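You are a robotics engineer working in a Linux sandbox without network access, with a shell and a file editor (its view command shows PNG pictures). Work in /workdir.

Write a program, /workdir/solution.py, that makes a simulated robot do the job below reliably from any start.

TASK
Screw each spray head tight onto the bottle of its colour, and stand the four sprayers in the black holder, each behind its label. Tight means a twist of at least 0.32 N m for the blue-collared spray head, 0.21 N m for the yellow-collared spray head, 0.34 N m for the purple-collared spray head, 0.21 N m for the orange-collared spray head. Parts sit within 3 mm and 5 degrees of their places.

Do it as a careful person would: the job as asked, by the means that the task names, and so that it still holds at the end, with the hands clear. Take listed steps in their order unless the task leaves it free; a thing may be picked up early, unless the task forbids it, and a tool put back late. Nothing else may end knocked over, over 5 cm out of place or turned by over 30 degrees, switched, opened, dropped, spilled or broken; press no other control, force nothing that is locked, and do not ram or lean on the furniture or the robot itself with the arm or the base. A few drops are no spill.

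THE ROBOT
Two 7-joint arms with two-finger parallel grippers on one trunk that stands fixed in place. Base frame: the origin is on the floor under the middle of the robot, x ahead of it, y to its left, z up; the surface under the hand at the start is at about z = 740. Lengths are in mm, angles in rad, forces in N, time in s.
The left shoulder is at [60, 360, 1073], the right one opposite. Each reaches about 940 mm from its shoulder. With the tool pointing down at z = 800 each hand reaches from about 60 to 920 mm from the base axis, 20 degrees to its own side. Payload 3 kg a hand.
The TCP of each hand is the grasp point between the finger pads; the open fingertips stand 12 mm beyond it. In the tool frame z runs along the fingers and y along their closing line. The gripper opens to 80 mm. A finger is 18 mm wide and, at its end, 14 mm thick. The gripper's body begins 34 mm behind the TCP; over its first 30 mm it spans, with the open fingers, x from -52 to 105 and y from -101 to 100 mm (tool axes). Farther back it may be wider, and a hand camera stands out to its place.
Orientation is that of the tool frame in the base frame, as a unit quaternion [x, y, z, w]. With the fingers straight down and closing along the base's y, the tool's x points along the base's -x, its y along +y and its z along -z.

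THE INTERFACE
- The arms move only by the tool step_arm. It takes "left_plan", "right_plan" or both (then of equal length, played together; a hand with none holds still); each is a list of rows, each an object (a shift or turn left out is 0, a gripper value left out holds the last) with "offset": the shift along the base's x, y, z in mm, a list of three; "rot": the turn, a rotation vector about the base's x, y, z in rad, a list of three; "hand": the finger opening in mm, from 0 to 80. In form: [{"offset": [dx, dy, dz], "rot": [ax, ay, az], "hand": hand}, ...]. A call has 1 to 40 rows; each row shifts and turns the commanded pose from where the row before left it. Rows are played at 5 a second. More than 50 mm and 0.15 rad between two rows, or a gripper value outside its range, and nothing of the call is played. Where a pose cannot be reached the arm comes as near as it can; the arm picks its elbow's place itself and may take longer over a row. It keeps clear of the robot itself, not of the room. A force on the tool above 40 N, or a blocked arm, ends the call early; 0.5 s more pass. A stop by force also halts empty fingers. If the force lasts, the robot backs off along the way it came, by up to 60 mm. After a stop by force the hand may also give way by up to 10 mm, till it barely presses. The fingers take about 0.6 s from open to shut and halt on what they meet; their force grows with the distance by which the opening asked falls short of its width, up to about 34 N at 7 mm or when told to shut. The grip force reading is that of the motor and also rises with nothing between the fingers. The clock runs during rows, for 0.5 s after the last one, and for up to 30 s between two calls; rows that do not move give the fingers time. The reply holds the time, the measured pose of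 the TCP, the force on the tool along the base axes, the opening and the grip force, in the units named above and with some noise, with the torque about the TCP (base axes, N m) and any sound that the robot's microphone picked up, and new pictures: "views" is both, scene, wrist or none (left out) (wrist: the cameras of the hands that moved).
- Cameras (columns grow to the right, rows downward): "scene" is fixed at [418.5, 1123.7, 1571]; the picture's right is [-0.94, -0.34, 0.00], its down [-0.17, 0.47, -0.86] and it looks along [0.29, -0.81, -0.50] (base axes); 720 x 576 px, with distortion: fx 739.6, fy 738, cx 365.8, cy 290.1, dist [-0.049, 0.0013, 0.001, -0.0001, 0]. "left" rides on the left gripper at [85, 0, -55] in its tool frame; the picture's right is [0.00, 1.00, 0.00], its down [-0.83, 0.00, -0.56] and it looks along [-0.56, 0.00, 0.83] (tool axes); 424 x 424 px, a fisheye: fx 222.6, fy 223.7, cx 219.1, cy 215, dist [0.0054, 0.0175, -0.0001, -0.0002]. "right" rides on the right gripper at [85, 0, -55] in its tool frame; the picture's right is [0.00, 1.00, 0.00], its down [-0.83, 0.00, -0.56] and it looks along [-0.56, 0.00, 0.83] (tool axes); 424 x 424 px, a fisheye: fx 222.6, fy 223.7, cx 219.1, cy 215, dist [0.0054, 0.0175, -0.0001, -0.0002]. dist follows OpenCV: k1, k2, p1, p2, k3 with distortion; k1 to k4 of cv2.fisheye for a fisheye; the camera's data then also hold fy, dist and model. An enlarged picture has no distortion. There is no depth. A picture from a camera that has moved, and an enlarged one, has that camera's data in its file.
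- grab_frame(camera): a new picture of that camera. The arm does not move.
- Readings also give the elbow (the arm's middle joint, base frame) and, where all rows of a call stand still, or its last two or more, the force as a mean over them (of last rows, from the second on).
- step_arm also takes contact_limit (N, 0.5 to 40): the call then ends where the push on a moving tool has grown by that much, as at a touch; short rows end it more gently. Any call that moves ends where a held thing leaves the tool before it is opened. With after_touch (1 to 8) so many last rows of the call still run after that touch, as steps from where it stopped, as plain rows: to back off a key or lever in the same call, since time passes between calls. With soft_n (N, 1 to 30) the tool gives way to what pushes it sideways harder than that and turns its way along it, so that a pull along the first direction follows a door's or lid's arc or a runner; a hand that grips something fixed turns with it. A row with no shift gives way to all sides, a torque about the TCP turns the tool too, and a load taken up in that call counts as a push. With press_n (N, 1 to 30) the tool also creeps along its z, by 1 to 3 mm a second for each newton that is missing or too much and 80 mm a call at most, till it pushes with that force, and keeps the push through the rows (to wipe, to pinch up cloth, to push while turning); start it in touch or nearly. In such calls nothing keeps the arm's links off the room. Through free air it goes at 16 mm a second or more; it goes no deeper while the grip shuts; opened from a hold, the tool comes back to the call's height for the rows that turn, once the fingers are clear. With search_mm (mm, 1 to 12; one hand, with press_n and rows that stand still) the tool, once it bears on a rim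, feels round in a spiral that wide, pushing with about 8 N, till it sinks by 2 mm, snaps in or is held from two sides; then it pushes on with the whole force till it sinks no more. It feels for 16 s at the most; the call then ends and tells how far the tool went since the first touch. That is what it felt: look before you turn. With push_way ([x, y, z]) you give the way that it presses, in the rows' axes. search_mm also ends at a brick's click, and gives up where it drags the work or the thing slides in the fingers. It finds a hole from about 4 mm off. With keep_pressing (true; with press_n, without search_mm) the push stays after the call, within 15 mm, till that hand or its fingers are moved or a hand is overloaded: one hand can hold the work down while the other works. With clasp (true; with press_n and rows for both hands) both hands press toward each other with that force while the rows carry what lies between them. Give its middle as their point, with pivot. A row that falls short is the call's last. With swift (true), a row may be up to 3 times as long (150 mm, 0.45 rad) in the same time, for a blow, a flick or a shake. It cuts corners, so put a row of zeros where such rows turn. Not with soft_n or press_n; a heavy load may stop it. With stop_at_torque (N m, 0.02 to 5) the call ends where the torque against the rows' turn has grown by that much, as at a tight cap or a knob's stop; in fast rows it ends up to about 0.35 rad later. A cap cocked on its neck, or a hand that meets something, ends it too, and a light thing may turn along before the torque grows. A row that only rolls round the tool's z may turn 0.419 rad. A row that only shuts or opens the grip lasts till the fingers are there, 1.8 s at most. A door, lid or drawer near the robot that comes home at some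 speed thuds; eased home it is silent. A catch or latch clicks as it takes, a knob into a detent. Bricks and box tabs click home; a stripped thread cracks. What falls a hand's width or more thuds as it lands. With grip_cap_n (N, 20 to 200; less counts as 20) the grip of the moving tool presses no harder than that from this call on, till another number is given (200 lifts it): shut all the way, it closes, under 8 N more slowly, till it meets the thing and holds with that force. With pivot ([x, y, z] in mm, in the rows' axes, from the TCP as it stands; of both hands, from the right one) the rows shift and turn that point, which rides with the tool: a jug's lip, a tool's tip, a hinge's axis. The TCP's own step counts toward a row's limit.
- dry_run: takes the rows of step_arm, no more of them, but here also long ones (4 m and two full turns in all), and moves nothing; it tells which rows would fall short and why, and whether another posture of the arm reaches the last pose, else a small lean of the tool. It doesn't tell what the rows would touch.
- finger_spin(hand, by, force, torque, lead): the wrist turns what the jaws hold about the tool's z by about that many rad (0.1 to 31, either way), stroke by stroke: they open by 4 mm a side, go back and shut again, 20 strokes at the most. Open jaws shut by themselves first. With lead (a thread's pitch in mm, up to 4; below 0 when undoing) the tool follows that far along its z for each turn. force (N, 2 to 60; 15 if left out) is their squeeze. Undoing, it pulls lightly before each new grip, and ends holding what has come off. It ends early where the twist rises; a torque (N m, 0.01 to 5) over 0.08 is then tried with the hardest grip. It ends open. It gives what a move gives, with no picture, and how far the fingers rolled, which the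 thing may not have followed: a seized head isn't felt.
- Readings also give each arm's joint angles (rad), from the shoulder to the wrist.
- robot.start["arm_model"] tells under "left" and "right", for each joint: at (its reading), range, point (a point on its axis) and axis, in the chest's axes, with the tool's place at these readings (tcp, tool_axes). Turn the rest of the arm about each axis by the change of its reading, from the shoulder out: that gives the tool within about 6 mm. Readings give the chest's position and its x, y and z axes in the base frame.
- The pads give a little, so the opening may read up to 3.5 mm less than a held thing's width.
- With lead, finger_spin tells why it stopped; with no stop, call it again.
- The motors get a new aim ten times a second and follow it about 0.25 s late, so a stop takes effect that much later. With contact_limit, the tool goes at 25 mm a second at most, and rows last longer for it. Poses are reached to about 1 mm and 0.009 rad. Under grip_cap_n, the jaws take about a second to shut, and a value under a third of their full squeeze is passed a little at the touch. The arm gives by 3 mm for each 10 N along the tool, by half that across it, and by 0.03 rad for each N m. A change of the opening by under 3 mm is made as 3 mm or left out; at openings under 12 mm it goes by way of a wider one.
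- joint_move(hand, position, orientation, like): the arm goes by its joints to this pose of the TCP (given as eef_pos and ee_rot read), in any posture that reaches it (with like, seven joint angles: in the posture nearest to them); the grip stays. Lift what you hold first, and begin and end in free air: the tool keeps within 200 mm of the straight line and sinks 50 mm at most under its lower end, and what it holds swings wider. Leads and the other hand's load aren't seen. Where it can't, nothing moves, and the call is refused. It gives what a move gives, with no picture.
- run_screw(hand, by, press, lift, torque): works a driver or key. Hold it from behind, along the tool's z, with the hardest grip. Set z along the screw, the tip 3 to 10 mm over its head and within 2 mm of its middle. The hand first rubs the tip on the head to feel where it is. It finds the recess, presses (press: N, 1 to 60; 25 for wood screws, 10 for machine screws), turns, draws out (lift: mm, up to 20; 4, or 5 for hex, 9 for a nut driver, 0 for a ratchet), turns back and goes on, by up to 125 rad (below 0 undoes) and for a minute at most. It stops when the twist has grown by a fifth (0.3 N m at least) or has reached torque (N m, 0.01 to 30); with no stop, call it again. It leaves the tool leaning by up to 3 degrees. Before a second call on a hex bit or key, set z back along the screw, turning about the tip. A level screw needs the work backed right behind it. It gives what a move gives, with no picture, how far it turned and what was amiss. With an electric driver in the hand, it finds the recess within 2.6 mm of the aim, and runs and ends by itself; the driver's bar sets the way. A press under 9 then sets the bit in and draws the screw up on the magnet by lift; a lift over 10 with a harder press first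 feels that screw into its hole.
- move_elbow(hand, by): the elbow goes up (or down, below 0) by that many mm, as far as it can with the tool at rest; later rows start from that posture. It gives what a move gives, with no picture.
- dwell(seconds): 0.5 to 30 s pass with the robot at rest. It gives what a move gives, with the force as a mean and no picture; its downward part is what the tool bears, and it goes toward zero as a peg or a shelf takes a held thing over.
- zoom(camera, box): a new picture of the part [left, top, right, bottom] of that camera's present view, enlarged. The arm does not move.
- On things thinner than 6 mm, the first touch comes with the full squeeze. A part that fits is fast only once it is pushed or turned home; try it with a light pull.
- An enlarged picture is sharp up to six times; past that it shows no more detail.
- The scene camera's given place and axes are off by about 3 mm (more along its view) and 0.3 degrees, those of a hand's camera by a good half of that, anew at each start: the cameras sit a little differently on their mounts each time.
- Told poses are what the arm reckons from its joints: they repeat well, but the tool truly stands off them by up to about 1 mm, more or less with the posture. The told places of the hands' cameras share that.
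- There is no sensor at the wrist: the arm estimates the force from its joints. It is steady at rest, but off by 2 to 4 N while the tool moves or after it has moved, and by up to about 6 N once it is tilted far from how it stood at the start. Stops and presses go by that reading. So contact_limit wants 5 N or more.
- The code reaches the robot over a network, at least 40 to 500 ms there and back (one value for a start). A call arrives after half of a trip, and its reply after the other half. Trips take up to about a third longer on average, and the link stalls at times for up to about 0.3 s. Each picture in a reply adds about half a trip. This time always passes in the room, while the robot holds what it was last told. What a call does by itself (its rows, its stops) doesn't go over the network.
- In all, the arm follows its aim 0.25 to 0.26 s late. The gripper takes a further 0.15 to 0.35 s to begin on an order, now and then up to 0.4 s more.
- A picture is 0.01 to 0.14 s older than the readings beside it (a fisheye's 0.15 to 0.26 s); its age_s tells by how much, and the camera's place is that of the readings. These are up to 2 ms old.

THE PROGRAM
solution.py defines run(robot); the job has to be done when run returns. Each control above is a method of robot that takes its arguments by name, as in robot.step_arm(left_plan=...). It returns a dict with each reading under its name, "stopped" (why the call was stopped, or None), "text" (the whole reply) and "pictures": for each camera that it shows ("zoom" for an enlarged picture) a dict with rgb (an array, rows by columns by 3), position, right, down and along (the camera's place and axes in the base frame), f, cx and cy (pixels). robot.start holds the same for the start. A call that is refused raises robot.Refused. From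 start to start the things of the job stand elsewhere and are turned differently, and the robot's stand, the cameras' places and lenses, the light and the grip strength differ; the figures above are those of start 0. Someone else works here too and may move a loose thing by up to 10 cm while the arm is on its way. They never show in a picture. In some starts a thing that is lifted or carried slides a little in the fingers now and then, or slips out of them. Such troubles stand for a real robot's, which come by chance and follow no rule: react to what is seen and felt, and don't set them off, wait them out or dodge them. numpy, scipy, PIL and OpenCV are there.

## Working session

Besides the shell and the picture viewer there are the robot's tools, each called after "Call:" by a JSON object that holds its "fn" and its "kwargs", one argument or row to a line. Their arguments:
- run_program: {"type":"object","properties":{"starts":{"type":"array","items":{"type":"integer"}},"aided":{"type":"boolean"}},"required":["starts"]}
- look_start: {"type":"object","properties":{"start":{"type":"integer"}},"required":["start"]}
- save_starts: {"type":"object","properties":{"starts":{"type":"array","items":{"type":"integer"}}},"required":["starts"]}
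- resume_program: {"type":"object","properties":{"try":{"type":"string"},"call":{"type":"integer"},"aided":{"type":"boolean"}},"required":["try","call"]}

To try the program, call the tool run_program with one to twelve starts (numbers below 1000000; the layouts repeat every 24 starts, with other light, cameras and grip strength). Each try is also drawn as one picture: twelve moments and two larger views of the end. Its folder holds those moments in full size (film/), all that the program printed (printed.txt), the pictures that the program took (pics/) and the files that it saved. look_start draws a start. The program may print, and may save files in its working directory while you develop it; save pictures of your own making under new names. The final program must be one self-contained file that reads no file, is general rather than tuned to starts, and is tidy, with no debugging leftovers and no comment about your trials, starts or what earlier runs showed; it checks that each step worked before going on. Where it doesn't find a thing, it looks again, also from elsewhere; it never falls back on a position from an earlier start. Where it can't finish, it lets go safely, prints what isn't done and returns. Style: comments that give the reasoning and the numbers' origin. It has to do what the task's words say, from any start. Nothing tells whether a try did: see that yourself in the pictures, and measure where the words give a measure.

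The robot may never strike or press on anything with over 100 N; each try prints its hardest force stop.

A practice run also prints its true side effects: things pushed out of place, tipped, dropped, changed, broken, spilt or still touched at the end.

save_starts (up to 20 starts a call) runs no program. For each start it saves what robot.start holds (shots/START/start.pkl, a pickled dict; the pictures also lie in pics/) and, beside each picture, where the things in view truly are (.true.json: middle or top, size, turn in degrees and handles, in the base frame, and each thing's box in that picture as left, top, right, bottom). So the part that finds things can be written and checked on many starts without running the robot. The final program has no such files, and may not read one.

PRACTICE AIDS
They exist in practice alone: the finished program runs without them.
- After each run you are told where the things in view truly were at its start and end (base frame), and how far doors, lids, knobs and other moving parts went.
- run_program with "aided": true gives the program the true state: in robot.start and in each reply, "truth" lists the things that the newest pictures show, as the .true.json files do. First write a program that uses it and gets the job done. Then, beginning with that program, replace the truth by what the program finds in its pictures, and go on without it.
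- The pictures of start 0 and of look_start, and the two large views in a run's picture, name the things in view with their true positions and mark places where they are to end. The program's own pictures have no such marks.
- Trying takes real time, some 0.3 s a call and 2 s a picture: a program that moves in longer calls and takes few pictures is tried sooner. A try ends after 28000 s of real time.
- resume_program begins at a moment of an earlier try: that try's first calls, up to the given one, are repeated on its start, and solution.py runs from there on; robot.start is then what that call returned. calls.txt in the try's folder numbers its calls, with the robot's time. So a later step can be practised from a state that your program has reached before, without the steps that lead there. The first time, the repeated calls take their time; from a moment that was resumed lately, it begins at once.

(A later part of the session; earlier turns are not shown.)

```bash
cd /workdir && cat src/50_cell.py
```

```text
# ---------------------------------------------------------------------------------------------
# The robot's hands
# ---------------------------------------------------------------------------------------------

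ROW_TURN = 0.145  # rad; a row may turn 0.15
TOUCH = 7.0  # N; the force reading wanders by up to 4 N while the tool moves


class Hands:
    """Moves and readings. A hand's load is the thing that it holds and the tool's pose on it."""

    def __init__(self, robot):
        self.robot, self.state = robot, robot.start
        self.arms = {hand: Kinematics(robot.start, hand) for hand in HANDS}
        self.loads = {}

    def pose(self, hand):
        pose = shift(*self.state[f"{hand}_eef_pos"])
        pose[:3, :3] = Rotation.from_quat(self.state[f"{hand}_ee_rot"]).as_matrix()
        return pose

    def opening(self, hand):
        return self.state[f"{hand}_grip_width"]

    def joints(self, hand):
        return np.array(self.state[f"{hand}_joint angles"])

    def body(self, hand):
        return Thing(hand, hand_parts(hand, round(self.opening(hand))), self.pose(hand))

    def arm(self, hand):
        return Thing(f"{hand}-arm", self.arms[hand].links(self.joints(hand)), np.eye(4))

    def load(self, hand):
        return self.loads[hand][0] if hand in self.loads else None

    def attach(self, hand, thing):
        """From now on the thing, where it is believed to be, moves with the hand."""
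        self.loads[hand] = thing, inverse(thing.pose) @ self.pose(hand)

    def holding_at(self, hand, pose):
        """The tool's pose that brings its load to this pose."""
        return pose @ self.loads[hand][1]

    def rows(self, hand, poses):
        poses = np.array([self.pose(hand), *poses])
        return [{"offset": twist[:3].tolist(), "rot": twist[3:].tolist()}
                for twist in difference(poses[:-1], poses[1:])]

    def play(self, hand, rows, **options):
        """Play rows; returns why they were stopped, or None."""
        for first in range(0, len(rows), 40):
            self.state = self.robot.step_arm(**{f"{hand}_plan": rows[first:first + 40]}, **options)
            if self.state["stopped"]:
                break
        for holder, (thing, hold) in list(self.loads.items()):
            thing.pose = self.pose(holder) @ inverse(hold)
            if self.opening(holder) < 1.0:  # even a tube keeps the jaws 2 mm apart
                del self.loads[holder]
                raise Trouble(f"the {thing.name} slipped out of the {holder} hand")
        return self.state["stopped"]

    def follow(self, hand, stretches, step, **options):
        """Go through the poses at step mm a row, pausing after each stretch to keep its corner."""
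        poses = [self.pose(hand)]
        for stretch in stretches:
            for pose in stretch:
                poses += list(line(poses[-1], pose, step, min(ROW_TURN, step / Leg.LEVER)))
            poses += poses[-1:] * 2
        return self.play(hand, self.rows(hand, poses[1:]), **options)

    def move(self, hand, goal, step=20, within=1.5, **options):
        """Go straight to a pose, and make up for what the arm falls short."""
        if not self.arms[hand].reaches(goal):  # an arm that has been stretched out is hard to bend again
            raise Trouble(f"{place(goal).round()} is out of the {hand} hand's reach")
        for _ in range(3):
            miss = difference(self.pose(hand), goal)
            if length(miss[:3]) < within and length(miss[3:]) < within / 100:
                return
            stopped = self.follow(hand, [[goal]], step, **options)
            if stopped:
                raise Trouble(stopped)
        if length(place(self.pose(hand)) - place(goal)) > 3 + within:
            raise Trouble(f"the {hand} hand does not get to its place")

    def lower(self, hand, depth):
        """Go down gently by depth at most; returns whether something was touched."""
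        return bool(self.play(hand, [{"offset": [0, 0, -1.5]}] * int(depth / 1.5), contact_limit=5))

    def grip(self, hand, opening):
        """Work the jaws; the still rows cover the gripper's delay."""
        self.play(hand, [{"hand": float(opening)}, {}, {}])

    def unwind(self, hand):
        """Rows slowly wind an arm's first and third joints against each other; undo that in free air."""
        (joints,), (slack,) = self.arms[hand].solve(self.pose(hand))
        change = abs(joints - self.joints(hand))
        if slack > 0.1 and change[0] > 0.4 and change[6] < 2 and not self.load(hand):
            with suppress(self.robot.Refused):  # then it is done at the next chance
                self.state = self.robot.joint_move(hand=hand, position=self.state[f"{hand}_eef_pos"],
                                                   orientation=self.state[f"{hand}_ee_rot"],
                                                   like=joints.tolist())

    def in_reach(self, hand, poses):
        """Whether the robot says that it can go through these poses."""
        poses = poses[::-(len(poses) // 40 + 1)][::-1]
        try:
            reply = self.robot.dry_run(**{f"{hand}_plan": self.rows(hand, poses)})
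        except self.robot.Refused:
            return False
        return "fall short" not in reply["text"]


# ---------------------------------------------------------------------------------------------
# The work cell: where things are, and getting about among them
# ---------------------------------------------------------------------------------------------

# Standard deviations (mm, rad) of what is known of a pose before a look.
FLAT = [30, 30, 0.3, 1e-3, 1e-3, 0.2]  # standing on a level surface
LYING = [20, 20, 0.3, 0.1, 0.1, 0.3]
LOOSE = [20, 20, 20, 0.3, 0.3, 0.3]
HANGING = [20, 20, 1, 0.03, 0.03, 0.3]
HELD = [4, 1, 4, 0.05, 0.15, 0.05]  # in the tool frame, where the pads fix y
MATCHED = 0.65  # a thing in its true pose matches about 0.9 of its outline, in a false one 0.4


def gaze(eye, target):
    """The tool's pose that puts its camera at eye, aimed at target, with the fingers below."""
    x, y, z = np.subtract(target, eye)
    # The camera sits at (85, 0, -55) in the tool frame and is turned 34 degrees to the fingers.
    tilt = np.arctan2(np.hypot(x, y), -z) / DEG - 34
    return shift(*eye) @ turn(z=np.arctan2(y, x)) @ tilted(tilt) @ shift(-85, 0, 55)


class Cell:
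    def __init__(self, robot):
        self.robot, self.hands = robot, Hands(robot)
        self.holder, self.rack = Thing("holder", holder_parts()), Thing("rack", rack_parts())
        self.room = Thing("room", room_parts())
        self.labels = None
        self.loose = []
        self.white = {camera: np.ones(3) for camera in (*HANDS, "scene")}
        self.corrections = {hand: np.zeros(3) for hand in HANDS}
        self.start_poses = {hand: self.hands.pose(hand) for hand in HANDS}

    def known(self, *but):
        return [thing for thing in (self.holder, self.rack, *self.loose)
                if thing.pose is not None and thing not in but]

    def in_sight(self):
        return self.known() + [*map(self.hands.body, HANDS), *map(self.hands.arm, HANDS)]

    def cup(self, colour):
        return self.holder.pose @ shift(y=CUP_YS[self.labels.index(colour)], z=CUP_FLOOR)

    # Pictures

    def view(self, camera, picture):
        if camera == "scene":  # its 3 mm and 0.3 degrees come to 8 mm at the table
            return View(picture, self.white[camera], camera, camera, 8.0)
        tool = self.hands.pose(camera)
        return View(picture, self.white[camera], camera, (camera, *np.round(place(tool))), 0.8,
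                    tool[:3, :3] @ self.corrections[camera])

    def overview(self, cameras=(*HANDS, "scene")):
        return [self.view(camera, self.robot.grab_frame(camera=camera)["pictures"][camera])
                for camera in cameras]

    def close_ups(self, cameras, point, radius):
        """Enlarged views of a ball, from those of the cameras that have it in their picture."""
        views = []
        for camera in cameras:
            # A hand's camera sees the point now as it saw this other one at the start.
            lens = View(self.robot.start["pictures"][camera], 1, camera, camera, 0)
            seen = point if camera == "scene" else apply(
                self.start_poses[camera] @ inverse(self.hands.pose(camera)), point)
            pixel = lens.project(seen)[0]
            if lens.contains(pixel, 15):
                half = np.clip(radius * lens.focal[0] / length(seen - lens.eye), lens.size[0] / 12, 140)
                pixel = np.clip(pixel, half, lens.size - half)
                box = [int(edge) for edge in (*pixel - half, *pixel + half)]
                views.append(self.view(camera, self.robot.zoom(camera=camera, box=box)["pictures"]["zoom"]))
        return views

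    def balance(self):
        """Take the white of each camera from the bench, the palest thing in front of the robot."""
        spots = [(x, y, TABLE) for x in range(480, 860, 10) for y in range(-260, 100, 10)]
        for view in self.overview():
            pixels = view.project(spots)
            colours = sample(view.rgb, pixels[view.contains(pixels)][None])[0]
            pale = colours.min(1) >= np.percentile(colours.min(1), 60)
            self.white[view.camera] = self.white[view.camera] * np.median(colours[pale], 0)

    def calibrate(self, hand):
        """Find how the camera sits on its mount from where it sees the open fingers' pads."""
        tool = self.hands.pose(hand)
        pads = Thing("pads", PAD_PARTS, tool)
        views = [view for y in (-45, 45) for view in self.close_ups([hand], apply(tool, (0, y, 3)), 24)]
        for view in views:
            view.doubt = 1e-3
        if fit({pads: (tool, [5, 5, 5, 1e-4, 1e-4, 1e-4])}, views, [], 5)[pads] < MATCHED:
            return False
        self.corrections[hand] = self.corrections[hand] - place(inverse(tool) @ pads.pose)
        return True

    # Finding things

    def doubt(self, thing):
        """Settle a thing on what bears it; returns what is known of its pose before a look."""
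        for hand in HANDS:
            if self.hands.load(hand) is thing:
                return self.hands.pose(hand), HELD
        if thing is self.holder:
            return thing.pose, [30, 30, 0.3, 1e-3, 1e-3, 0.01]
        x, y, z = place(thing.pose)
        if isinstance(thing, Head):
            if upright(thing) and abs(z - TABLE - RING_FLOOR) < 10:
                thing.pose = shift(x, y, TABLE + RING_FLOOR) @ turn(z=heading(thing.pose))
                return thing.pose, HANGING
        else:
            outside = (abs(apply(inverse(self.holder.pose), (x, y, z))[:2]) - (50, 200)).max()
            # From above a lean hardly shows, but only the holder can prop up a bottle.
            if lean(thing.pose) < 45 * DEG if outside > 45 else lean(thing.pose) < 7 * DEG and z < TABLE + 15:
                thing.pose = shift(x, y, TABLE + (outside < 0) * CUP_FLOOR) @ turn(z=heading(thing.pose))
                return thing.pose, FLAT
        # What lies rests on the table or on the rack's foot, which fixes its distance from a camera.
        points, ground = apply(thing.pose, thing.skin()), TABLE
        if self.rack.pose is not None:
            ground += RACK_FOOT[2] * (abs(apply(inverse(self.rack.pose), points)) < RACK_FOOT - 2)[:, :2].all(1)
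        afloat = (points[:, 2] - ground).min()
        if abs(afloat) < 12 and lean(thing.pose) > 70 * DEG:
            thing.pose = shift(z=-afloat) @ thing.pose
            return shift(*thing.ball()[0]), LYING
        return thing.pose, LOOSE

    def match(self, things, views, reach=10.0):
        """Fit things to the views; returns the worst share of matched outline among them."""
        doubts = {thing: self.doubt(thing) for thing in things}
        return min(fit(doubts, views, self.in_sight(), reach).values()) if views else 0.0

    def best_match(self, thing, guesses, views):
        """Leave the thing in the best pose that the guesses lead to; returns how well it matches."""
        best = (0.0, None)
        for guess in guesses:
            thing.pose = guess
            fit({thing: (guess, LOOSE)}, views, self.in_sight(), 20)
            best = max(best, (self.match([thing], views), thing.pose), key=lambda result: result[0])
            if best[0] > 0.93:
                break
        share, thing.pose = best
        return share

    def confirm(self, thing, views):
        """Whether a thing still is where it was; its pose, known from close by, is kept if so."""
        pose = thing.pose
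        middle, radius = thing.ball()
        for closer in (False, True):
            views = self.close_ups((*HANDS, "scene"), middle, radius + 20) if closer else views
            if self.match([thing], views, 8) > MATCHED:
                if length(thing.ball()[0] - middle) < 4:
                    thing.pose = pose
                return True
            thing.pose = pose
        return False

    def find(self, thing, views):
        """Search the bench and its borders for a thing; its pose is None if it does not show."""
        low, high = apply(self.holder.pose, BENCH + [(-40, -110, 0), (-22, 90, 0)])[:, :2]
        guesses = search(thing, thing.rests, views, self.known(thing), low, high)
        if not isinstance(thing, Head) and self.best_match(thing, guesses, views) > 0.85:
            return True
        tried = []
        for guess in guesses:
            thing.pose = guess
            middle, radius = thing.ball()
            if any(length(middle - other) < 40 for other in tried):
                continue
            tried.append(middle)
            close = self.close_ups((*HANDS, "scene"), middle, radius + 45)
            corners = np.clip(middle[:2] + [[-radius - 70], [radius + 70]], low, high)
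            nearby = search(thing, thing.rests + [None], close, self.known(thing), *corners) if close else []
            if self.best_match(thing, nearby, close) > MATCHED:
                return True
        thing.pose = None
        return False

    def find_holder(self, views):
        self.holder.pose = search_holder(views)
        fit({self.holder: (self.holder.pose, FLAT)}, views, self.in_sight(), 20)
        self.labels = read_labels(self.holder.pose, views)
        self.holder.parts = holder_parts(self.labels or ())
        self.room.pose = self.holder.pose = self.holder.pose if self.labels else None

    def rack_poses(self, heads):
        """The poses of the rack in which these heads hang in its rings."""
        spots = np.array(sorted((place(head.pose) for head in heads), key=lambda spot: spot[0]))
        along = spots[-1] - spots[0] if len(spots) > 1 else self.holder.pose[:3, 0]
        rings = np.round(length(spots - spots[0]) / RING_PITCH)
        middle = shift(*spots.mean(0)[:2], TABLE) @ turn(z=np.arctan2(along[1], along[0]))
        return [middle @ shift(-RING_XS[0] - RING_PITCH * (first + rings.mean()))
                for first in range(max(1, len(RING_XS) - int(rings[-1])))]

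    def find_rack(self):
        """The white rack hardly shows on the white bench, but the heads that hang in it do."""
        heads = [thing for thing in self.known() if isinstance(thing, Head) and upright(thing)]
        if not heads:
            return
        options = self.rack_poses(heads)
        views = self.close_ups((*HANDS, "scene"), place(np.mean(options, 0)) + (0, 0, 90), 180)
        # With an end ring empty, the edges tell which end that is.
        best = np.argmax([edge_strength(Thing("rack", self.rack.parts, pose), views, self.in_sight())
                          for pose in options])
        self.rack.pose = options[best]
        # Once the rings are known to hide half of each collar, the heads come out better.
        self.match(heads, views)
        self.rack.pose = min(self.rack_poses(heads), key=lambda pose: length(place(pose - options[best])))

    # Getting about

    def obstacles(self, *but, hand=None):
        """All that is known, but for some things; with hand given, the other hand as well."""
        things = self.known(*but) + ([self.room] if self.room.pose is not None else [])
        return Obstacles(things + ([self.hands.body(OTHER[hand])] if hand else []))

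    def routes(self, hand, start, roll, goal, clouds, obstacles, keep_low=False):
        """Ways from start, where the wrist has this roll, to goal that the whole arm can go."""
        legs = [Leg(self.hands.arms[hand], roll, start, goal, long_way, clouds, obstacles)
                for long_way in (False, True)]
        legs = [leg for leg in legs if leg.turnable()]
        return itertools.chain(*[leg.ways(keep_low) for leg in legs],
                               *[leg.wriggle(margin) for margin in (6, 4, 3) for leg in legs])

    def travel(self, hand, goal):
        """Take a hand and its load to a pose, clear of everything."""
        hands, load = self.hands, self.hands.load(hand)
        start = hands.pose(hand)
        if length(difference(start, goal) * [1, 1, 1, 100, 100, 100]) < 5:
            return
        clouds = [hand_skin(hand, round(hands.opening(hand)))]
        if load:
            clouds.append(apply(inverse(start) @ load.pose, load.skin()))
        keep_low = isinstance(load, (Bottle, Sprayer)) and upright(load)
        for stretches, margin in self.routes(hand, start, hands.joints(hand)[6], goal, clouds,
                                             self.obstacles(load, hand=hand), keep_low):
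            if hands.in_reach(hand, sum(stretches, [])):
                stopped = hands.follow(hand, stretches, min(2 * margin, 30 if load else 45))
                if stopped:
                    raise Trouble(stopped)
                hands.move(hand, goal, within=3)
                return
        raise Trouble(f"the {hand} hand finds no way to {place(goal).round()}")

    def watch(self, hand, eye, target):
        """Take a hand's camera to eye, high over the things, and aim it at target."""
        self.travel(hand, gaze(eye, target))
        self.hands.unwind(hand)

    def stand_by(self, hand, *spots):
        """Park a hand on its own side of where the other will work, watching that place."""
        spots = np.array(spots)
        target = np.r_[spots.mean(0)[:2], TABLE + 120]
        side = OUTWARD[hand]
        # 380 mm leave room for both wrists; and a hand stays on its own side of the robot.
        busy = np.r_[spots[:, 1], place(self.hands.pose(OTHER[hand]))[1]]
        y = side * max((side * busy).max() + 380, 150)
        self.watch(hand, (min(target[0], 500), y, TABLE + 430), target)
```

```bash
cd /workdir && sed -n 1,340p src/60_job.py
```

```text
# ---------------------------------------------------------------------------------------------
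# Picking up and setting down
# ---------------------------------------------------------------------------------------------

STANDOFF = 60.0  # mm back from a grasp: clear of the thing, and with all of it in the picture
HOVER = 12.0  # mm over the table at which things are carried
OVER_CUPS = 42.0  # mm over the cups' floor; the holder rises 30 above it
DRAW = 140.0  # mm by which a head is raised: the tube is 117 long, and a ring 10 deep
LEAST_ROOM = 2.5  # mm; things are located to about 1, and the arm misses by as much

Plan = namedtuple("Plan", "hand grasp goal")


def room_for(hand, pose, opening, obstacles):
    """The least gap of an open hand on its way in to a pose."""
    room = AMPLE
    for back in (0, 15, 35, STANDOFF):
        room = min(room, obstacles.gap(apply(pose @ shift(z=-back), hand_skin(hand, opening))))
        if room < 0:
            break
    return room


def cramping(room, enough):
    """How much it counts against a plan that it leaves less than enough room."""
    return 0.25 * np.log(max(enough / room, 1)) if room > LEAST_ROOM else np.inf


class Handler:
    def __init__(self, cell):
        self.cell, self.hands = cell, cell.hands
        self.origins = {}  # for each hand, the pose from which it took its load

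    def options(self, hand, thing, start, grasps, goals, rise, obstacles):
        """The plans that are within a hand's reach, each with its merit and its posture at the goal."""
        arm, itself = self.hands.arms[hand], Obstacles([Thing(thing.name, thing.parts, np.eye(4))])
        rooms = [(grasp, room_for(hand, start @ grasp.pose, grasp.opening, obstacles))
                 for grasp in grasps if (start @ grasp.pose)[2, 2] < 0.2]
        rooms = [(grasp, room) for grasp, room in rooms
                 if room > LEAST_ROOM and room_for(hand, grasp.pose, grasp.opening, itself) > 0.5]
        goals = list(goals) if rooms else []
        if not goals:
            return
        poses = np.array([start, *goals])[:, None] @ np.array([grasp.pose for grasp, _ in rooms])
        joints, slack = arm.solve([poses, poses @ shift(z=-STANDOFF), shift(z=rise) @ poses])
        joints = joints.reshape(3, *poses.shape[:2], 7)[0]
        slack = slack.reshape(3, *poses.shape[:2]).min(0)
        slack = np.minimum(slack[0], slack[1:])
        for g, (grasp, room) in enumerate(rooms):
            arm_room = obstacles.gap(arm.forearm(joints[0, g]), FOREARM_RADIUS)
            for k in np.flatnonzero((slack[:, g] > 0.12) & (arm_room > LEAST_ROOM)):
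                # Slack counts up to 0.6 rad and the hand's room up to 15 mm; much twisting counts against.
                merit = (min(slack[k, g], 0.6) - cramping(room, 15) - cramping(arm_room, 30)
                         - grasp.penalty - 0.02 * abs(joints[k + 1, g] - joints[0, g]).sum())
                yield merit, Plan(hand, grasp, goals[k]), joints[k + 1, g]

    def choose(self, thing, grasps, goals, hands=HANDS, rise=OVER_CUPS, start=None):
        """The easiest plan for taking a thing to one of the goals and this far above it, or None."""
        start = thing.pose if start is None else start
        obstacles = self.cell.obstacles(thing)
        options = [option for hand, goals in zip(hands, itertools.tee(goals))
                   for option in self.options(hand, thing, start, grasps, goals, rise, obstacles)]
        best, best_merit = None, -np.inf
        # The room at the goal takes long to work out, and can only lower a merit.
        for merit, plan, joints in sorted(options, key=lambda option: -option[0]):
            if merit <= best_merit:
                break
            hand, grasp, goal = plan
            there, *above = (room_for(hand, shift(z=z) @ goal @ grasp.pose, grasp.opening, obstacles)
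                             for z in (0, 70, 140))
            around = min(*above, obstacles.gap(self.hands.arms[hand].forearm(joints), FOREARM_RADIUS))
            merit -= cramping(there, 10) + cramping(around, 30)
            if merit > best_merit:
                best, best_merit = plan, merit
        return best

    def measure(self, hand, things, ball=None, cameras=None):
        """Look closely at things, and put their poses right as this hand reckons them."""
        middle, radius = ball or things[0].ball()
        before = [thing.pose for thing in things]
        views = []
        # If the usual cameras do not do, the others join in.
        cameras = cameras or HANDS
        for group in (cameras, [camera for camera in (*HANDS, "scene") if camera not in cameras]):
            views += self.cell.close_ups(group, middle, radius + 15)
            for view in views:
                # Each arm stands up to 1 mm off its told pose; the working one is the reference.
                view.doubt = {hand: 0.3, OTHER[hand]: 2.0}.get(view.camera, view.doubt)
            if self.cell.match(things, views, 15) > MATCHED:
                if self.hands.load(hand) in things:
                    self.hands.attach(hand, self.hands.load(hand))
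                return
            for thing, pose in zip(things, before):
                thing.pose = pose
        raise Trouble(f"the {' or the '.join(thing.name for thing in things)} is not where it was")

    def close_in(self, hand, thing, grasp):
        """Go to a thing, look whether it is still there, and shut the jaws on it."""
        hands = self.hands
        if abs(hands.opening(hand) - grasp.opening) > 2:
            hands.grip(hand, grasp.opening)
        self.cell.travel(hand, thing.pose @ grasp.pose @ shift(z=-STANDOFF))
        self.measure(hand, [thing], cameras=[hand, "scene"] if isinstance(thing, Head) else [hand])
        hands.move(hand, thing.pose @ grasp.pose @ shift(z=-35))
        hands.move(hand, thing.pose @ grasp.pose, step=5, within=0.7, contact_limit=TOUCH)
        hands.grip(hand, 0)
        # The pads give, so that the opening reads up to 3.5 mm short, and a bottle's side slopes.
        if not max(1, 0.85 * grasp.width - 3.5) < hands.opening(hand) < 1.05 * grasp.width + 2.5:
            raise Trouble(f"the {hand} hand missed the {thing.name}")

    def take(self, hand, thing, grasp):
        self.close_in(hand, thing, grasp)
        self.hands.attach(hand, thing)
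        self.origins[hand] = thing.pose

    def lift(self, hand, height):
        self.hands.move(hand, shift(z=height) @ self.hands.pose(hand), step=12, within=2)

    def lift_out(self, hand):
        """Raise what was just taken; a lying head is left to travel, which can wriggle it out."""
        hands, thing = self.hands, self.hands.load(hand)
        if not isinstance(thing, Head):
            self.lift(hand, HOVER if on_its_foot(thing) else 60)
        elif thing.threaded():
            hands.move(hand, hands.holding_at(hand, thing.pose @ shift(z=DRAW)), step=12, within=2)
        else:
            self.measure(hand, [thing], cameras=[hand])

    def release(self, hand, opening):
        """Open the jaws and draw the hand back, as far as the rack, the holder and its reach allow."""
        tool, fixtures = self.hands.pose(hand), self.cell.obstacles(*self.cell.loose)
        for _ in range(int(STANDOFF / 10)):
            back = tool @ shift(z=-10)
            if fixtures.gap(apply(back, hand_skin(hand, opening))) > 0 and self.hands.arms[hand].reaches(back):
                tool = back
        self.hands.loads.pop(hand, None)
        self.hands.grip(hand, opening)
        self.hands.follow(hand, [[tool]], 20)

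    def let_go(self, hand):
        """Free a hand. Its load is left on what is just under it, or else where it came from."""
        hands, thing = self.hands, self.hands.load(hand)
        if thing and clearance(thing) > 20:
            rise = DRAW if place(self.origins[hand])[2] > TABLE + 100 else HOVER
            self.cell.travel(hand, hands.holding_at(hand, shift(z=rise) @ self.origins[hand]))
        if thing and clearance(thing) > 1.5:
            hands.lower(hand, clearance(thing) + 2)
        self.release(hand, min(80, round(hands.opening(hand)) + 10))

    def set_down(self, hand, goal, opening):
        """Carry a hand's load to a pose on the table and leave it there."""
        hands, thing = self.hands, self.hands.load(hand)
        self.cell.travel(hand, hands.holding_at(hand, shift(z=HOVER) @ goal))
        self.measure(hand, [thing], cameras=[hand])
        hands.move(hand, hands.holding_at(hand, shift(z=5) @ goal), step=5)
        hands.lower(hand, 12)
        self.release(hand, opening)
        self.measure(hand, [thing], cameras=[hand])

    def transfer(self, thing, hand, grasp, goal):
        self.cell.stand_by(OTHER[hand], place(thing.pose), place(goal))
        self.take(hand, thing, grasp)
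        self.lift_out(hand)
        self.set_down(hand, goal, grasp.opening)


# ---------------------------------------------------------------------------------------------
# The job
# ---------------------------------------------------------------------------------------------

# Places for the two cameras and what they aim at, in the holder's frame. The first pair covers
# the bench; the others look in behind whatever hides something from it.
LOOKOUTS = [{"left": ((-240, 250, 430), (-30, 160, 0)), "right": ((-240, -220, 430), (-50, -250, 60))},
            {"left": ((-130, 330, 400), (-100, 80, 0)), "right": ((-150, -420, 420), (-80, -200, 0))},
            {"left": ((-380, 120, 380), (-80, 40, 0)), "right": ((-380, -330, 380), (-80, -200, 0))}]
WAIST = 95.0  # height at which the left hand holds a bottle: 58 mm wide, and below the trigger
PRESS = 20.0  # N; pressed down so hard, a bottle stands still against the thread's friction
IN_CUP = 10.0  # mm from a cup's middle; a bottle has up to 6 of play there
CENTRED = (1.8, 2.0, 2.3, 2.6)  # mm, for one setting after another; the task allows 3


class Job:
    def __init__(self, robot):
        self.cell = Cell(robot)
        self.hands, self.handler = self.cell.hands, Handler(self.cell)
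        self.bottles = {colour: Bottle(colour) for colour in COLOURS}
        self.heads = {colour: Head(colour) for colour in COLOURS}
        self.sprayers = {}
        self.cell.loose += [*self.bottles.values(), *self.heads.values()]
        self.uncalibrated = set(HANDS)

    # Looking over the bench

    def find_holder(self):
        cell = self.cell
        for x, y in ((None, None), (480, -60), (420, -250), (560, 60)):
            for hand, side in (("left", 270), ("right", -270)) if x else ():
                cell.travel(hand, shift(x, y + side, TABLE + 390) @ DOWN)
            cell.balance()
            cell.find_holder(cell.overview())
            if cell.labels:
                return
        raise Trouble("the holder and its labels are not to be seen")

    def look_out(self, lookout):
        """Take both cameras up to their places, the lower one first."""
        for hand in sorted(HANDS, key=lambda hand: place(self.hands.pose(hand))[2]):
            self.cell.watch(hand, *apply(self.cell.holder.pose, lookout[hand]))
            if hand in self.uncalibrated and self.hands.opening(hand) > 79.5 and self.cell.calibrate(hand):
                self.uncalibrated.remove(hand)

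    def survey(self):
        """Confirm where the loose things are, and search for those that are not there."""
        cell = self.cell
        if not cell.labels:
            self.find_holder()
        missing = [thing for thing in cell.loose if thing not in map(self.hands.load, HANDS)]
        for lookout in LOOKOUTS:
            self.look_out(lookout)
            views = cell.overview()
            if not self.sprayers:
                cell.match([cell.holder], views)
            for thing in missing:
                if thing.pose is not None and not cell.confirm(thing, views):
                    thing.pose = None
            # What is found in one round may explain why another thing shows only in part.
            missing, count = [thing for thing in missing if thing.pose is None], np.inf
            while len(missing) < count:
                missing, count = [thing for thing in missing if not cell.find(thing, views)], len(missing)
                if cell.rack.pose is None:
                    cell.find_rack()
            if not missing:
                break

    # A place to work

    def waist_grasp(self, thing, spot, least=LEAST_ROOM):
        """How the left hand can hold a bottle on this spot with least mm to spare, or None.

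        The grasp is given in base axes, from the bottle's foot.
        """
        foot = shift(*spot[:2], TABLE)
        if self.hands.arms["right"].solve([foot @ shift(z=z) @ DOWN for z in (180, 340)])[1].min() < 0.2:
            return None
        # The nozzle sweeps a circle of 65 mm.
        apart = thing, *map(self.hands.load, HANDS)
        if Obstacles(self.cell.known(*apart)).gap(apply(foot, [(0, 0, z) for z in (30, 90, 150)]), 70) < least:
            return None
        # The hand comes from the left, behind the nozzle, and 22 degrees down, which keeps the camera
        # below it off the table. It needs a long run in to get under the right hand.
        averted = turn(z=-90 * DEG)
        pose = foot @ averted
        grasps = [Grasp(shift(z=WAIST) @ turn(z=side * DEG) @ tilted(68) @ shift(z=-1), 59, 80,
                        abs(side + 5) / 300) for side in range(-30, 11, 10)]
        obstacles = self.cell.obstacles(*apart)
        grasps = [grasp for grasp in grasps
                  if all(room_for("left", pose @ grasp.pose @ shift(z=-back), 80, obstacles) > least
                         for back in (0, 80))]
        choice = self.handler.choose(thing, grasps, [pose], ["left"], start=pose)
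        return choice and choice[1]._replace(pose=averted @ choice[1].pose)

    def crowding(self, point):
        """By how many mm a point is within the room that an arm needs round a lying head."""
        return sum(max(0, 400 - length(place(head.pose) - point)) for head in self.lying_heads())

    def lying_heads(self):
        return [thing for thing in self.cell.known() if isinstance(thing, Head) and not thing.threaded()]

    def free_spots(self):
        """Spots on the bench in front of the holder, those between the two arms first."""
        spots = itertools.product((-175, -205, -235), range(-210, 211, 30))
        return [apply(self.cell.holder.pose, (x, y, 0))
                for x, y in sorted(spots, key=lambda spot: 2 * abs(spot[0] + 175) + abs(spot[1] + 90))]

    def plan_standing(self, thing, spot):
        """How to stand a bottle on a spot, or None."""
        goals = [shift(*spot[:2], TABLE) @ turn(z=angle * DEG) for angle in range(0, 360, 30)]
        return self.handler.choose(thing, thing.grasps(), goals)

    def standings(self, thing):
        """A few ways to stand a bottle where both hands can work on it; () is to leave it be."""
        for least in (15, 7):  # it wanders by a few mm while its head is run down
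            if on_its_foot(thing) and self.waist_grasp(thing, place(thing.pose), least):
                yield ()
            spots = (spot for spot in sorted(self.free_spots(), key=self.crowding)
                     if self.waist_grasp(thing, spot, least))
            yield from filter(None, (self.plan_standing(thing, spot) for spot in itertools.islice(spots, 2)))

    def stand_for_work(self, thing):
        plan = next(self.standings(thing), None)
        if plan is None:
            raise Trouble(f"the {thing.name} cannot be brought to a place for work")
        if plan:
            self.handler.transfer(thing, *plan)

    # Putting a head on

    def plan_freeing(self, head):
        """How to lay a head that lies in a corner out in the open, or None."""
        rest = min(Head.rests[1:], key=lambda pose: abs(pose[2, 1] - head.pose[2, 1]))
        others, skin = Obstacles(self.cell.known(head)), head.skin()
        goals = (shift(*spot[:2]) @ turn(z=angle * DEG) @ rest
                 for spot in self.free_spots() for angle in range(0, 360, 45))
        goals = (goal for goal in goals if others.gap(apply(goal, skin)) > 25
                 and others.gap(place(goal)[None] + (0, 0, 90), 105) > 5
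                 and self.handler.choose(head, head.grasps(), [goal], start=goal))
        return self.handler.choose(head, head.makeshift_grasps(), itertools.islice(goals, 12))

    def plan_fetching(self, head, bottle):
        """How to take a head to a seat on the bottle, or None; best with the hand that will screw."""
        seats = bottle.seats()
        return (self.handler.choose(head, head.grasps(), seats, ["right"], rise=DRAW)
                or self.handler.choose(head, head.grasps(), seats, ["left"], rise=DRAW))

    def fetch(self, head, bottle):
        """Get a head into a hand in such a way that it can be put on the bottle."""
        plan = self.plan_fetching(head, bottle)
        freeing = None if plan else self.plan_freeing(head)
        if freeing:
            self.handler.transfer(head, *freeing)
            plan = self.plan_fetching(head, bottle)
        if not plan:
            raise Trouble(f"the {head.name} cannot be got hold of")
        hand, grasp, _ = plan
        self.cell.stand_by(OTHER[hand], place(head.pose), place(bottle.pose))
        self.handler.take(hand, head, grasp)
        self.handler.lift_out(hand)

    def clear_corner(self, cup):
        """Fetch out any cornered head that a sprayer in this cup would wall in."""
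        for head in self.lying_heads():
            if (length(place(head.pose) - place(cup)) < 185
                    and not self.handler.choose(head, head.grasps(), [head.pose])):
                plan = self.plan_freeing(head)
                if plan:
                    self.handler.transfer(head, *plan)

    def mount(self, colour):
```

```bash
cd /workdir && sed -n 341,670p src/60_job.py
```

```text
        """Feed a head's tube into its bottle and drop its collar over the neck."""
        hands, handler, cell = self.hands, self.handler, self.cell
        head, bottle = self.heads[colour], self.bottles[colour]
        if head not in map(hands.load, HANDS):
            self.fetch(head, bottle)
        hand = next(hand for hand in HANDS if hands.load(hand) is head)
        seats, obstacles = bottle.seats(), cell.obstacles(head)
        tools = np.array([hands.holding_at(hand, seat) for seat in seats])
        arm = hands.arms[hand]
        joints, slack = arm.solve([tools, shift(z=DRAW) @ tools, tools @ shift(z=-STANDOFF)])
        room = np.array([min(room_for(hand, tool, 42, obstacles), obstacles.gap(arm.forearm(posture), FOREARM_RADIUS))
                         for tool, posture in zip(tools, joints)])
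        slack = slack.reshape(3, -1).min(0)
        # With the jaws closing along y, this hand's camera looks square to the other hand's.
        merit = np.minimum(slack, 0.4) + np.minimum(room, 3) / 4 + np.minimum(room, 12) / 50 + 0.25 * abs(tools[:, 1, 1])
        facing = turn(z=heading(seats[merit.argmax()]))

        def over_mouth(height, x=0.0, y=0.0):
            mouth = shift(*place(bottle.pose)) @ shift(z=bottle.height)
            return hands.holding_at(hand, mouth @ facing @ shift(x, y, height))

        bend, _, tip = -np.array(TUBE[-1])
        cell.stand_by(OTHER[hand], place(bottle.pose))
        cell.travel(hand, over_mouth(tip + 25, bend))
        handler.measure(hand, [head, bottle], (apply(bottle.pose, (0, 0, 200)), 140))
        hands.move(hand, over_mouth(tip + 8, bend), within=1)
        hands.move(hand, over_mouth(tip - 25, bend), step=5, contact_limit=TOUCH)
        hands.move(hand, over_mouth(8), step=5, contact_limit=TOUCH)
        # The collar has under 1 mm of play, about what the arm misses by, and sliding it on the rim
        # would drag the light bottle along. So it hops, on a spiral round where the neck is seen.
        for hop in range(16):
            handler.measure(hand, [head, bottle], (apply(bottle.pose, (0, 0, 140)), 65))
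            x, y = 0.4 * max(hop - 1, 0) ** 0.5 * np.array([np.cos(2.4 * hop), np.sin(2.4 * hop)])
            hands.move(hand, over_mouth(2.5, x, y), step=5, within=0.35)
            hands.lower(hand, 15)
            if place(head.pose)[2] < TABLE + bottle.height - SLIPPED_ON / 2:
                break
        else:
            raise Trouble(f"the {head.name} does not go onto the neck")
        sprayer = self.sprayers[colour] = Sprayer(colour, shift(*place(bottle.pose)) @ facing)
        cell.loose = [sprayer] + [thing for thing in cell.loose if thing not in (head, bottle)]
        hands.attach(hand, sprayer)
        if hand != "right" or hands.pose(hand)[2, 2] > -0.995:
            handler.release(hand, 42)

    # Screwing

    def roll_left(self):
        """How far the right wrist can still turn clockwise, with 0.2 rad to spare."""
        return self.hands.arms["right"].high[6] - self.hands.joints("right")[6] - 0.2

    def regrip(self, sprayer):
        """Take hold of the head the way round that leaves the wrist the longest stroke."""
        if self.hands.load("right"):
            self.handler.release("right", 40)
        grasps = shroud_grasps(sprayer.collar)
        joints, slack = self.hands.arms["right"].solve([sprayer.pose @ grasp.pose for grasp in grasps])
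        self.handler.take("right", sprayer, grasps[np.where(slack > 0.15, joints[:, 6], 9).argmin()])

    def turning_rows(self, sprayer, angle):
        """Rows that turn the right hand clockwise about the bottle's axis."""
        axis, tool = apply(sprayer.pose, (0, 0, sprayer.collar)), self.hands.pose("right")
        angles = np.linspace(0, angle, int(angle / ROW_TURN) + 2)[1:]
        return self.hands.rows("right", [turn_about(axis, -part) @ tool for part in angles])

    def run_down(self, sprayer, angle):
        """Turn the head by this much, pressing the bottle onto the table to keep it still."""
        turned = 0.0
        while angle - turned > 0.02:
            if not self.hands.load("right") or self.roll_left() < min(1.0, angle - turned):
                self.regrip(sprayer)
            stroke = min(self.roll_left(), angle - turned)
            standing = sprayer.pose @ turn(z=-stroke)
            # The still rows let the push build up before the turn begins.
            stopped = self.hands.play("right", [{}] * 4 + self.turning_rows(sprayer, stroke), press_n=PRESS)
            if stopped:
                raise Trouble(stopped)
            turned += stroke
            sprayer.seat(min(SEATED, sprayer.height - sprayer.collar
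                             + (SEATED - SLIPPED_ON) * stroke / (2 * np.pi)))
            sprayer.pose = standing
            self.handler.release("right", 40)

    def twist(self):
        """The twist between the hands in N m, but for an offset; each arm's estimate is rough."""
        state = self.hands.state
        return (state["right_ft_torque"][2] - state["left_ft_torque"][2]) / 2

    def tighten(self, sprayer, limit):
        """With both hands holding, turn in small steps until the twist is ample; False if never."""
        hands = self.hands
        slack_twist, width, ample = self.twist(), hands.opening("right"), 0
        for _ in range(int(limit / (3 * DEG))):
            prised = hands.opening("right") > width + 0.5
            stopped = hands.play("right", self.turning_rows(sprayer, 3 * DEG) + [{}, {}])
            if stopped:
                raise Trouble(stopped)
            # The readings wander by 0.15 N m, so a second sign is awaited: the flat head prises the
            # jaws open once the twist exceeds their squeeze times the pads' width, about 0.55 N m.
            twist = self.twist() - slack_twist
            ample = ample + 1 if twist > TIGHT[sprayer.colour] + 0.15 else 0
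            if ample >= 2 and (prised or twist > 1) or ample >= 10:
                return True
        return False

    def screw(self, sprayer):
        """Run the head down and tighten it.

        The trigger would strike a hand that held the bottle all the way round, so the left hand
        holds on only while the nozzle points away from it.
        """
        cell, handler = self.cell, self.handler
        least = 400 * DEG if sprayer.height - sprayer.collar < SEATED else 0.0
        for _ in range(4):
            waist = self.waist_grasp(sprayer, place(sprayer.pose))
            if not waist:
                raise Trouble(f"the left hand has no room at the {sprayer.name}")
            away = np.arctan2(waist.pose[1, 2], waist.pose[0, 2])
            cell.stand_by("left", place(sprayer.pose))
            self.run_down(sprayer, least + (heading(sprayer.pose) - least - away - 60 * DEG) % (2 * np.pi))
            self.regrip(sprayer)
            handler.close_in("left", sprayer, waist._replace(pose=turn(z=-heading(sprayer.pose)) @ waist.pose))
            sprayer.tight = self.tighten(sprayer, min(120 * DEG, self.roll_left()))
            handler.release("right", 40)
            handler.release("left", 80)
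            if sprayer.tight:
                return
            least = 0.0
        raise Trouble(f"the head of the {sprayer.name} does not come tight")

    # Into the holder

    def off_centre(self, sprayer):
        """How far a sprayer's foot is from the middle of its cup's floor; inf if it leans."""
        if sprayer.pose is None or lean(sprayer.pose) > 3 * DEG:
            return np.inf
        return length(place(sprayer.pose) - place(self.cell.cup(sprayer.colour)))

    def measure_at_holder(self, hand, sprayer):
        self.handler.measure(hand, [sprayer, self.cell.holder], (apply(sprayer.pose, (0, 0, 70)), 115))

    def still_centred(self, sprayer):
        """A last close look, in case a sprayer has been nudged since it was set down."""
        self.measure_at_holder("left", sprayer)
        return self.off_centre(sprayer) < CENTRED[2]

    def plan_shelving(self, sprayer):
        """How to take a sprayer to its cup, or None; best with the nozzle pointing from the label."""
        cup = self.cell.cup(sprayer.colour)
        neighbours = Obstacles(self.cell.known(sprayer, self.cell.holder))
        if self.off_centre(sprayer) < IN_CUP:
            choices = [[heading(sprayer.pose) - heading(cup)]]
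        else:
            choices = [np.arange(-limit, limit + 1, 15) * DEG for limit in (0, 30, 180)]
        for angles in choices:
            goals = [cup @ turn(z=angle) for angle in angles]
            goals = [goal for goal in goals if neighbours.gap(apply(goal, sprayer.skin())) > 3]
            plan = self.handler.choose(sprayer, sprayer.grasps(), goals)
            if plan:
                return plan
        return None

    def shelve(self, sprayer):
        """Stand a sprayer in its cup, or set it anew if it is in there already."""
        hands, handler, cell = self.hands, self.handler, self.cell
        plan = self.plan_shelving(sprayer)
        if not plan:
            self.stand_for_work(sprayer)
            plan = self.plan_shelving(sprayer)
        if not plan:
            raise Trouble(f"no hand can take the {sprayer.name} to its cup")
        hand, grasp, goal = plan
        facing = inverse(cell.cup(sprayer.colour)) @ goal

        def over_floor(height, x=0.0):
            return cell.cup(sprayer.colour) @ shift(x, 0, height) @ facing

        cell.stand_by(OTHER[hand], place(sprayer.pose), place(goal))
        handler.take(hand, sprayer, grasp)
        if self.off_centre(sprayer) >= IN_CUP:
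            handler.lift_out(hand)
            # It stays low, where a fall would not topple it, until it is just before its label.
            before = over_floor(HOVER - CUP_FLOOR, LABEL_X - 58)
            if upright(sprayer) and Obstacles(cell.known(sprayer)).gap(apply(before, sprayer.skin())) > 12:
                cell.travel(hand, hands.holding_at(hand, before))
                self.measure_at_holder(hand, sprayer)
            cell.travel(hand, hands.holding_at(hand, over_floor(OVER_CUPS)))
            self.measure_at_holder(hand, sprayer)
            hands.move(hand, hands.holding_at(hand, over_floor(OVER_CUPS - 10)), step=10, within=1)
        hands.move(hand, hands.holding_at(hand, over_floor(4)), step=5, contact_limit=TOUCH)
        self.measure_at_holder(hand, sprayer)
        # The arm misses by up to 1 mm and 0.009 rad, over 2 mm at the foot, but its readings show that.
        allowance = np.zeros(2)
        for _ in range(5):
            hands.move(hand, hands.holding_at(hand, shift(*-allowance) @ over_floor(3)), step=5, within=0.5)
            hands.lower(hand, 10)
            miss = place(sprayer.pose - over_floor(0))[:2]
            if length(miss) < 0.8:
                break
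            allowance += miss / 2
        handler.release(hand, grasp.opening)
        self.measure_at_holder(hand, sprayer)

    # The whole

    def make(self, colour):
        """Take one colour on from wherever it has got to."""
        if colour not in self.sprayers:
            self.mount(colour)
        elif not self.sprayers[colour].tight:
            self.stand_for_work(self.sprayers[colour])
        if not self.sprayers[colour].tight:
            self.screw(self.sprayers[colour])
        self.clear_corner(self.cell.cup(colour))
        for allowed in CENTRED:
            self.shelve(self.sprayers[colour])
            if self.off_centre(self.sprayers[colour]) < allowed:
                return
        raise Trouble(f"the {colour} sprayer does not stand in the middle of its cup")

    def things_of(self, colour):
        return [self.sprayers[colour]] if colour in self.sprayers else [self.bottles[colour], self.heads[colour]]

    def in_order(self, left, failures):
        """Work in hand goes first, then lying heads, cups that wall nothing in, and near bottles."""
        def rank(colour):
            head, cup = self.heads[colour], self.cell.cup(colour)
            others = [place(inverse(cup) @ thing.pose) for thing in self.cell.known(self.bottles[colour])
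                      if isinstance(thing, Bottle)]
            return (head not in map(self.hands.load, HANDS), failures[colour] // 3,
                    colour not in self.sprayers, head not in self.lying_heads(),
                    self.crowding(place(cup)) > 215 or any(x > 60 and abs(y) < 70 for x, y, _ in others),
                    length(place(self.things_of(colour)[0].pose) - self.free_spots()[0]))

        return sorted((colour for colour in left
                       if all(thing.pose is not None for thing in self.things_of(colour))), key=rank)

    def plan_beginning(self, colour):
        """The transfers after which a bottle stands ready and its head can be got at, or None."""
        head, bottle = self.heads[colour], self.bottles[colour]
        if colour in self.sprayers:
            return []
        for plan in self.standings(bottle):
            with supposing(bottle, plan.goal if plan else bottle.pose):
                if (head in map(self.hands.load, HANDS)
                        or self.plan_fetching(head, bottle) or self.plan_freeing(head)):
                    return [(bottle, plan)] if plan else []
        return None

    def plan_making_way(self, colour, thing):
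        """Like plan_beginning, but with another bottle set aside first."""
        with supposing(thing, None):
            if self.plan_beginning(colour) is None:
                return None
        others = self.cell.obstacles()
        spots = apply(self.cell.holder.pose, [(x, y, 0) for x in range(-240, 130, 40) for y in range(280, -200, -40)])
        # Far from the place of work, with a finger's room round the bottle and a nozzle's round its top.
        spots = [spot for spot in sorted(spots, key=lambda spot: -length(spot - self.free_spots()[0]))
                 if others.gap(spot + lathed([(20, 60), (180, 65)]).skin(8)) > 0]
        for plan in filter(None, (self.plan_standing(thing, spot) for spot in spots[:18:3])):
            with supposing(thing, plan.goal):
                transfers = self.plan_beginning(colour)
            if transfers is not None:
                return [(thing, plan), *transfers]
        return None

    def plan_next(self, colours):
        """The first of the colours on which work can begin, and the transfers that come before."""
        for colour in colours:
            transfers = self.plan_beginning(colour)
            if transfers is not None:
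                return colour, transfers
        for colour in colours:
            for thing in self.cell.known(self.bottles[colour])[::-1]:
                transfers = isinstance(thing, (Bottle, Sprayer)) and self.plan_making_way(colour, thing)
                if transfers:
                    return colour, transfers
        raise Trouble("none of the remaining things is found and within reach")

    def back_off(self, for_good=False):
        """After a mishap: free the hands without dropping anything. An upright head is kept for later."""
        for hand in HANDS[::-1]:
            load = self.hands.load(hand)
            if isinstance(load, Head) and upright(load):
                self.handler.lift(hand, max(0, TABLE + 285 - place(load.pose)[2]))
                if not for_good:
                    continue
            if load or place(self.hands.pose(hand))[2] < TABLE + 220:
                self.handler.let_go(hand)

    def run(self):
        left, failures = list(COLOURS), Counter()
        while failures.total() < 16:
            colour = None
            try:
                self.back_off()
                self.survey()
                left = [colour for colour in COLOURS
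                        if colour in left or self.off_centre(self.sprayers[colour]) > 8]
                if not left:
                    left = [colour for colour in COLOURS if not self.still_centred(self.sprayers[colour])]
                    failures.update(left)
                if not left:
                    return
                colour, transfers = self.plan_next(self.in_order(left, failures))
                for thing, plan in transfers:
                    self.handler.transfer(thing, *plan)
                self.make(colour)
                left.remove(colour)
            except (Trouble, self.cell.robot.Refused) as trouble:
                print(f"Looking again: {trouble}")
                failures[colour] += 1
                if failures[None] > 4:
                    break
        with suppress(Trouble, self.cell.robot.Refused):
            self.back_off(for_good=True)
            self.look_out(LOOKOUTS[0])
        for colour in left:
            print(f"Not done: the {colour} sprayer")


def run(robot):
    Job(robot).run()
```

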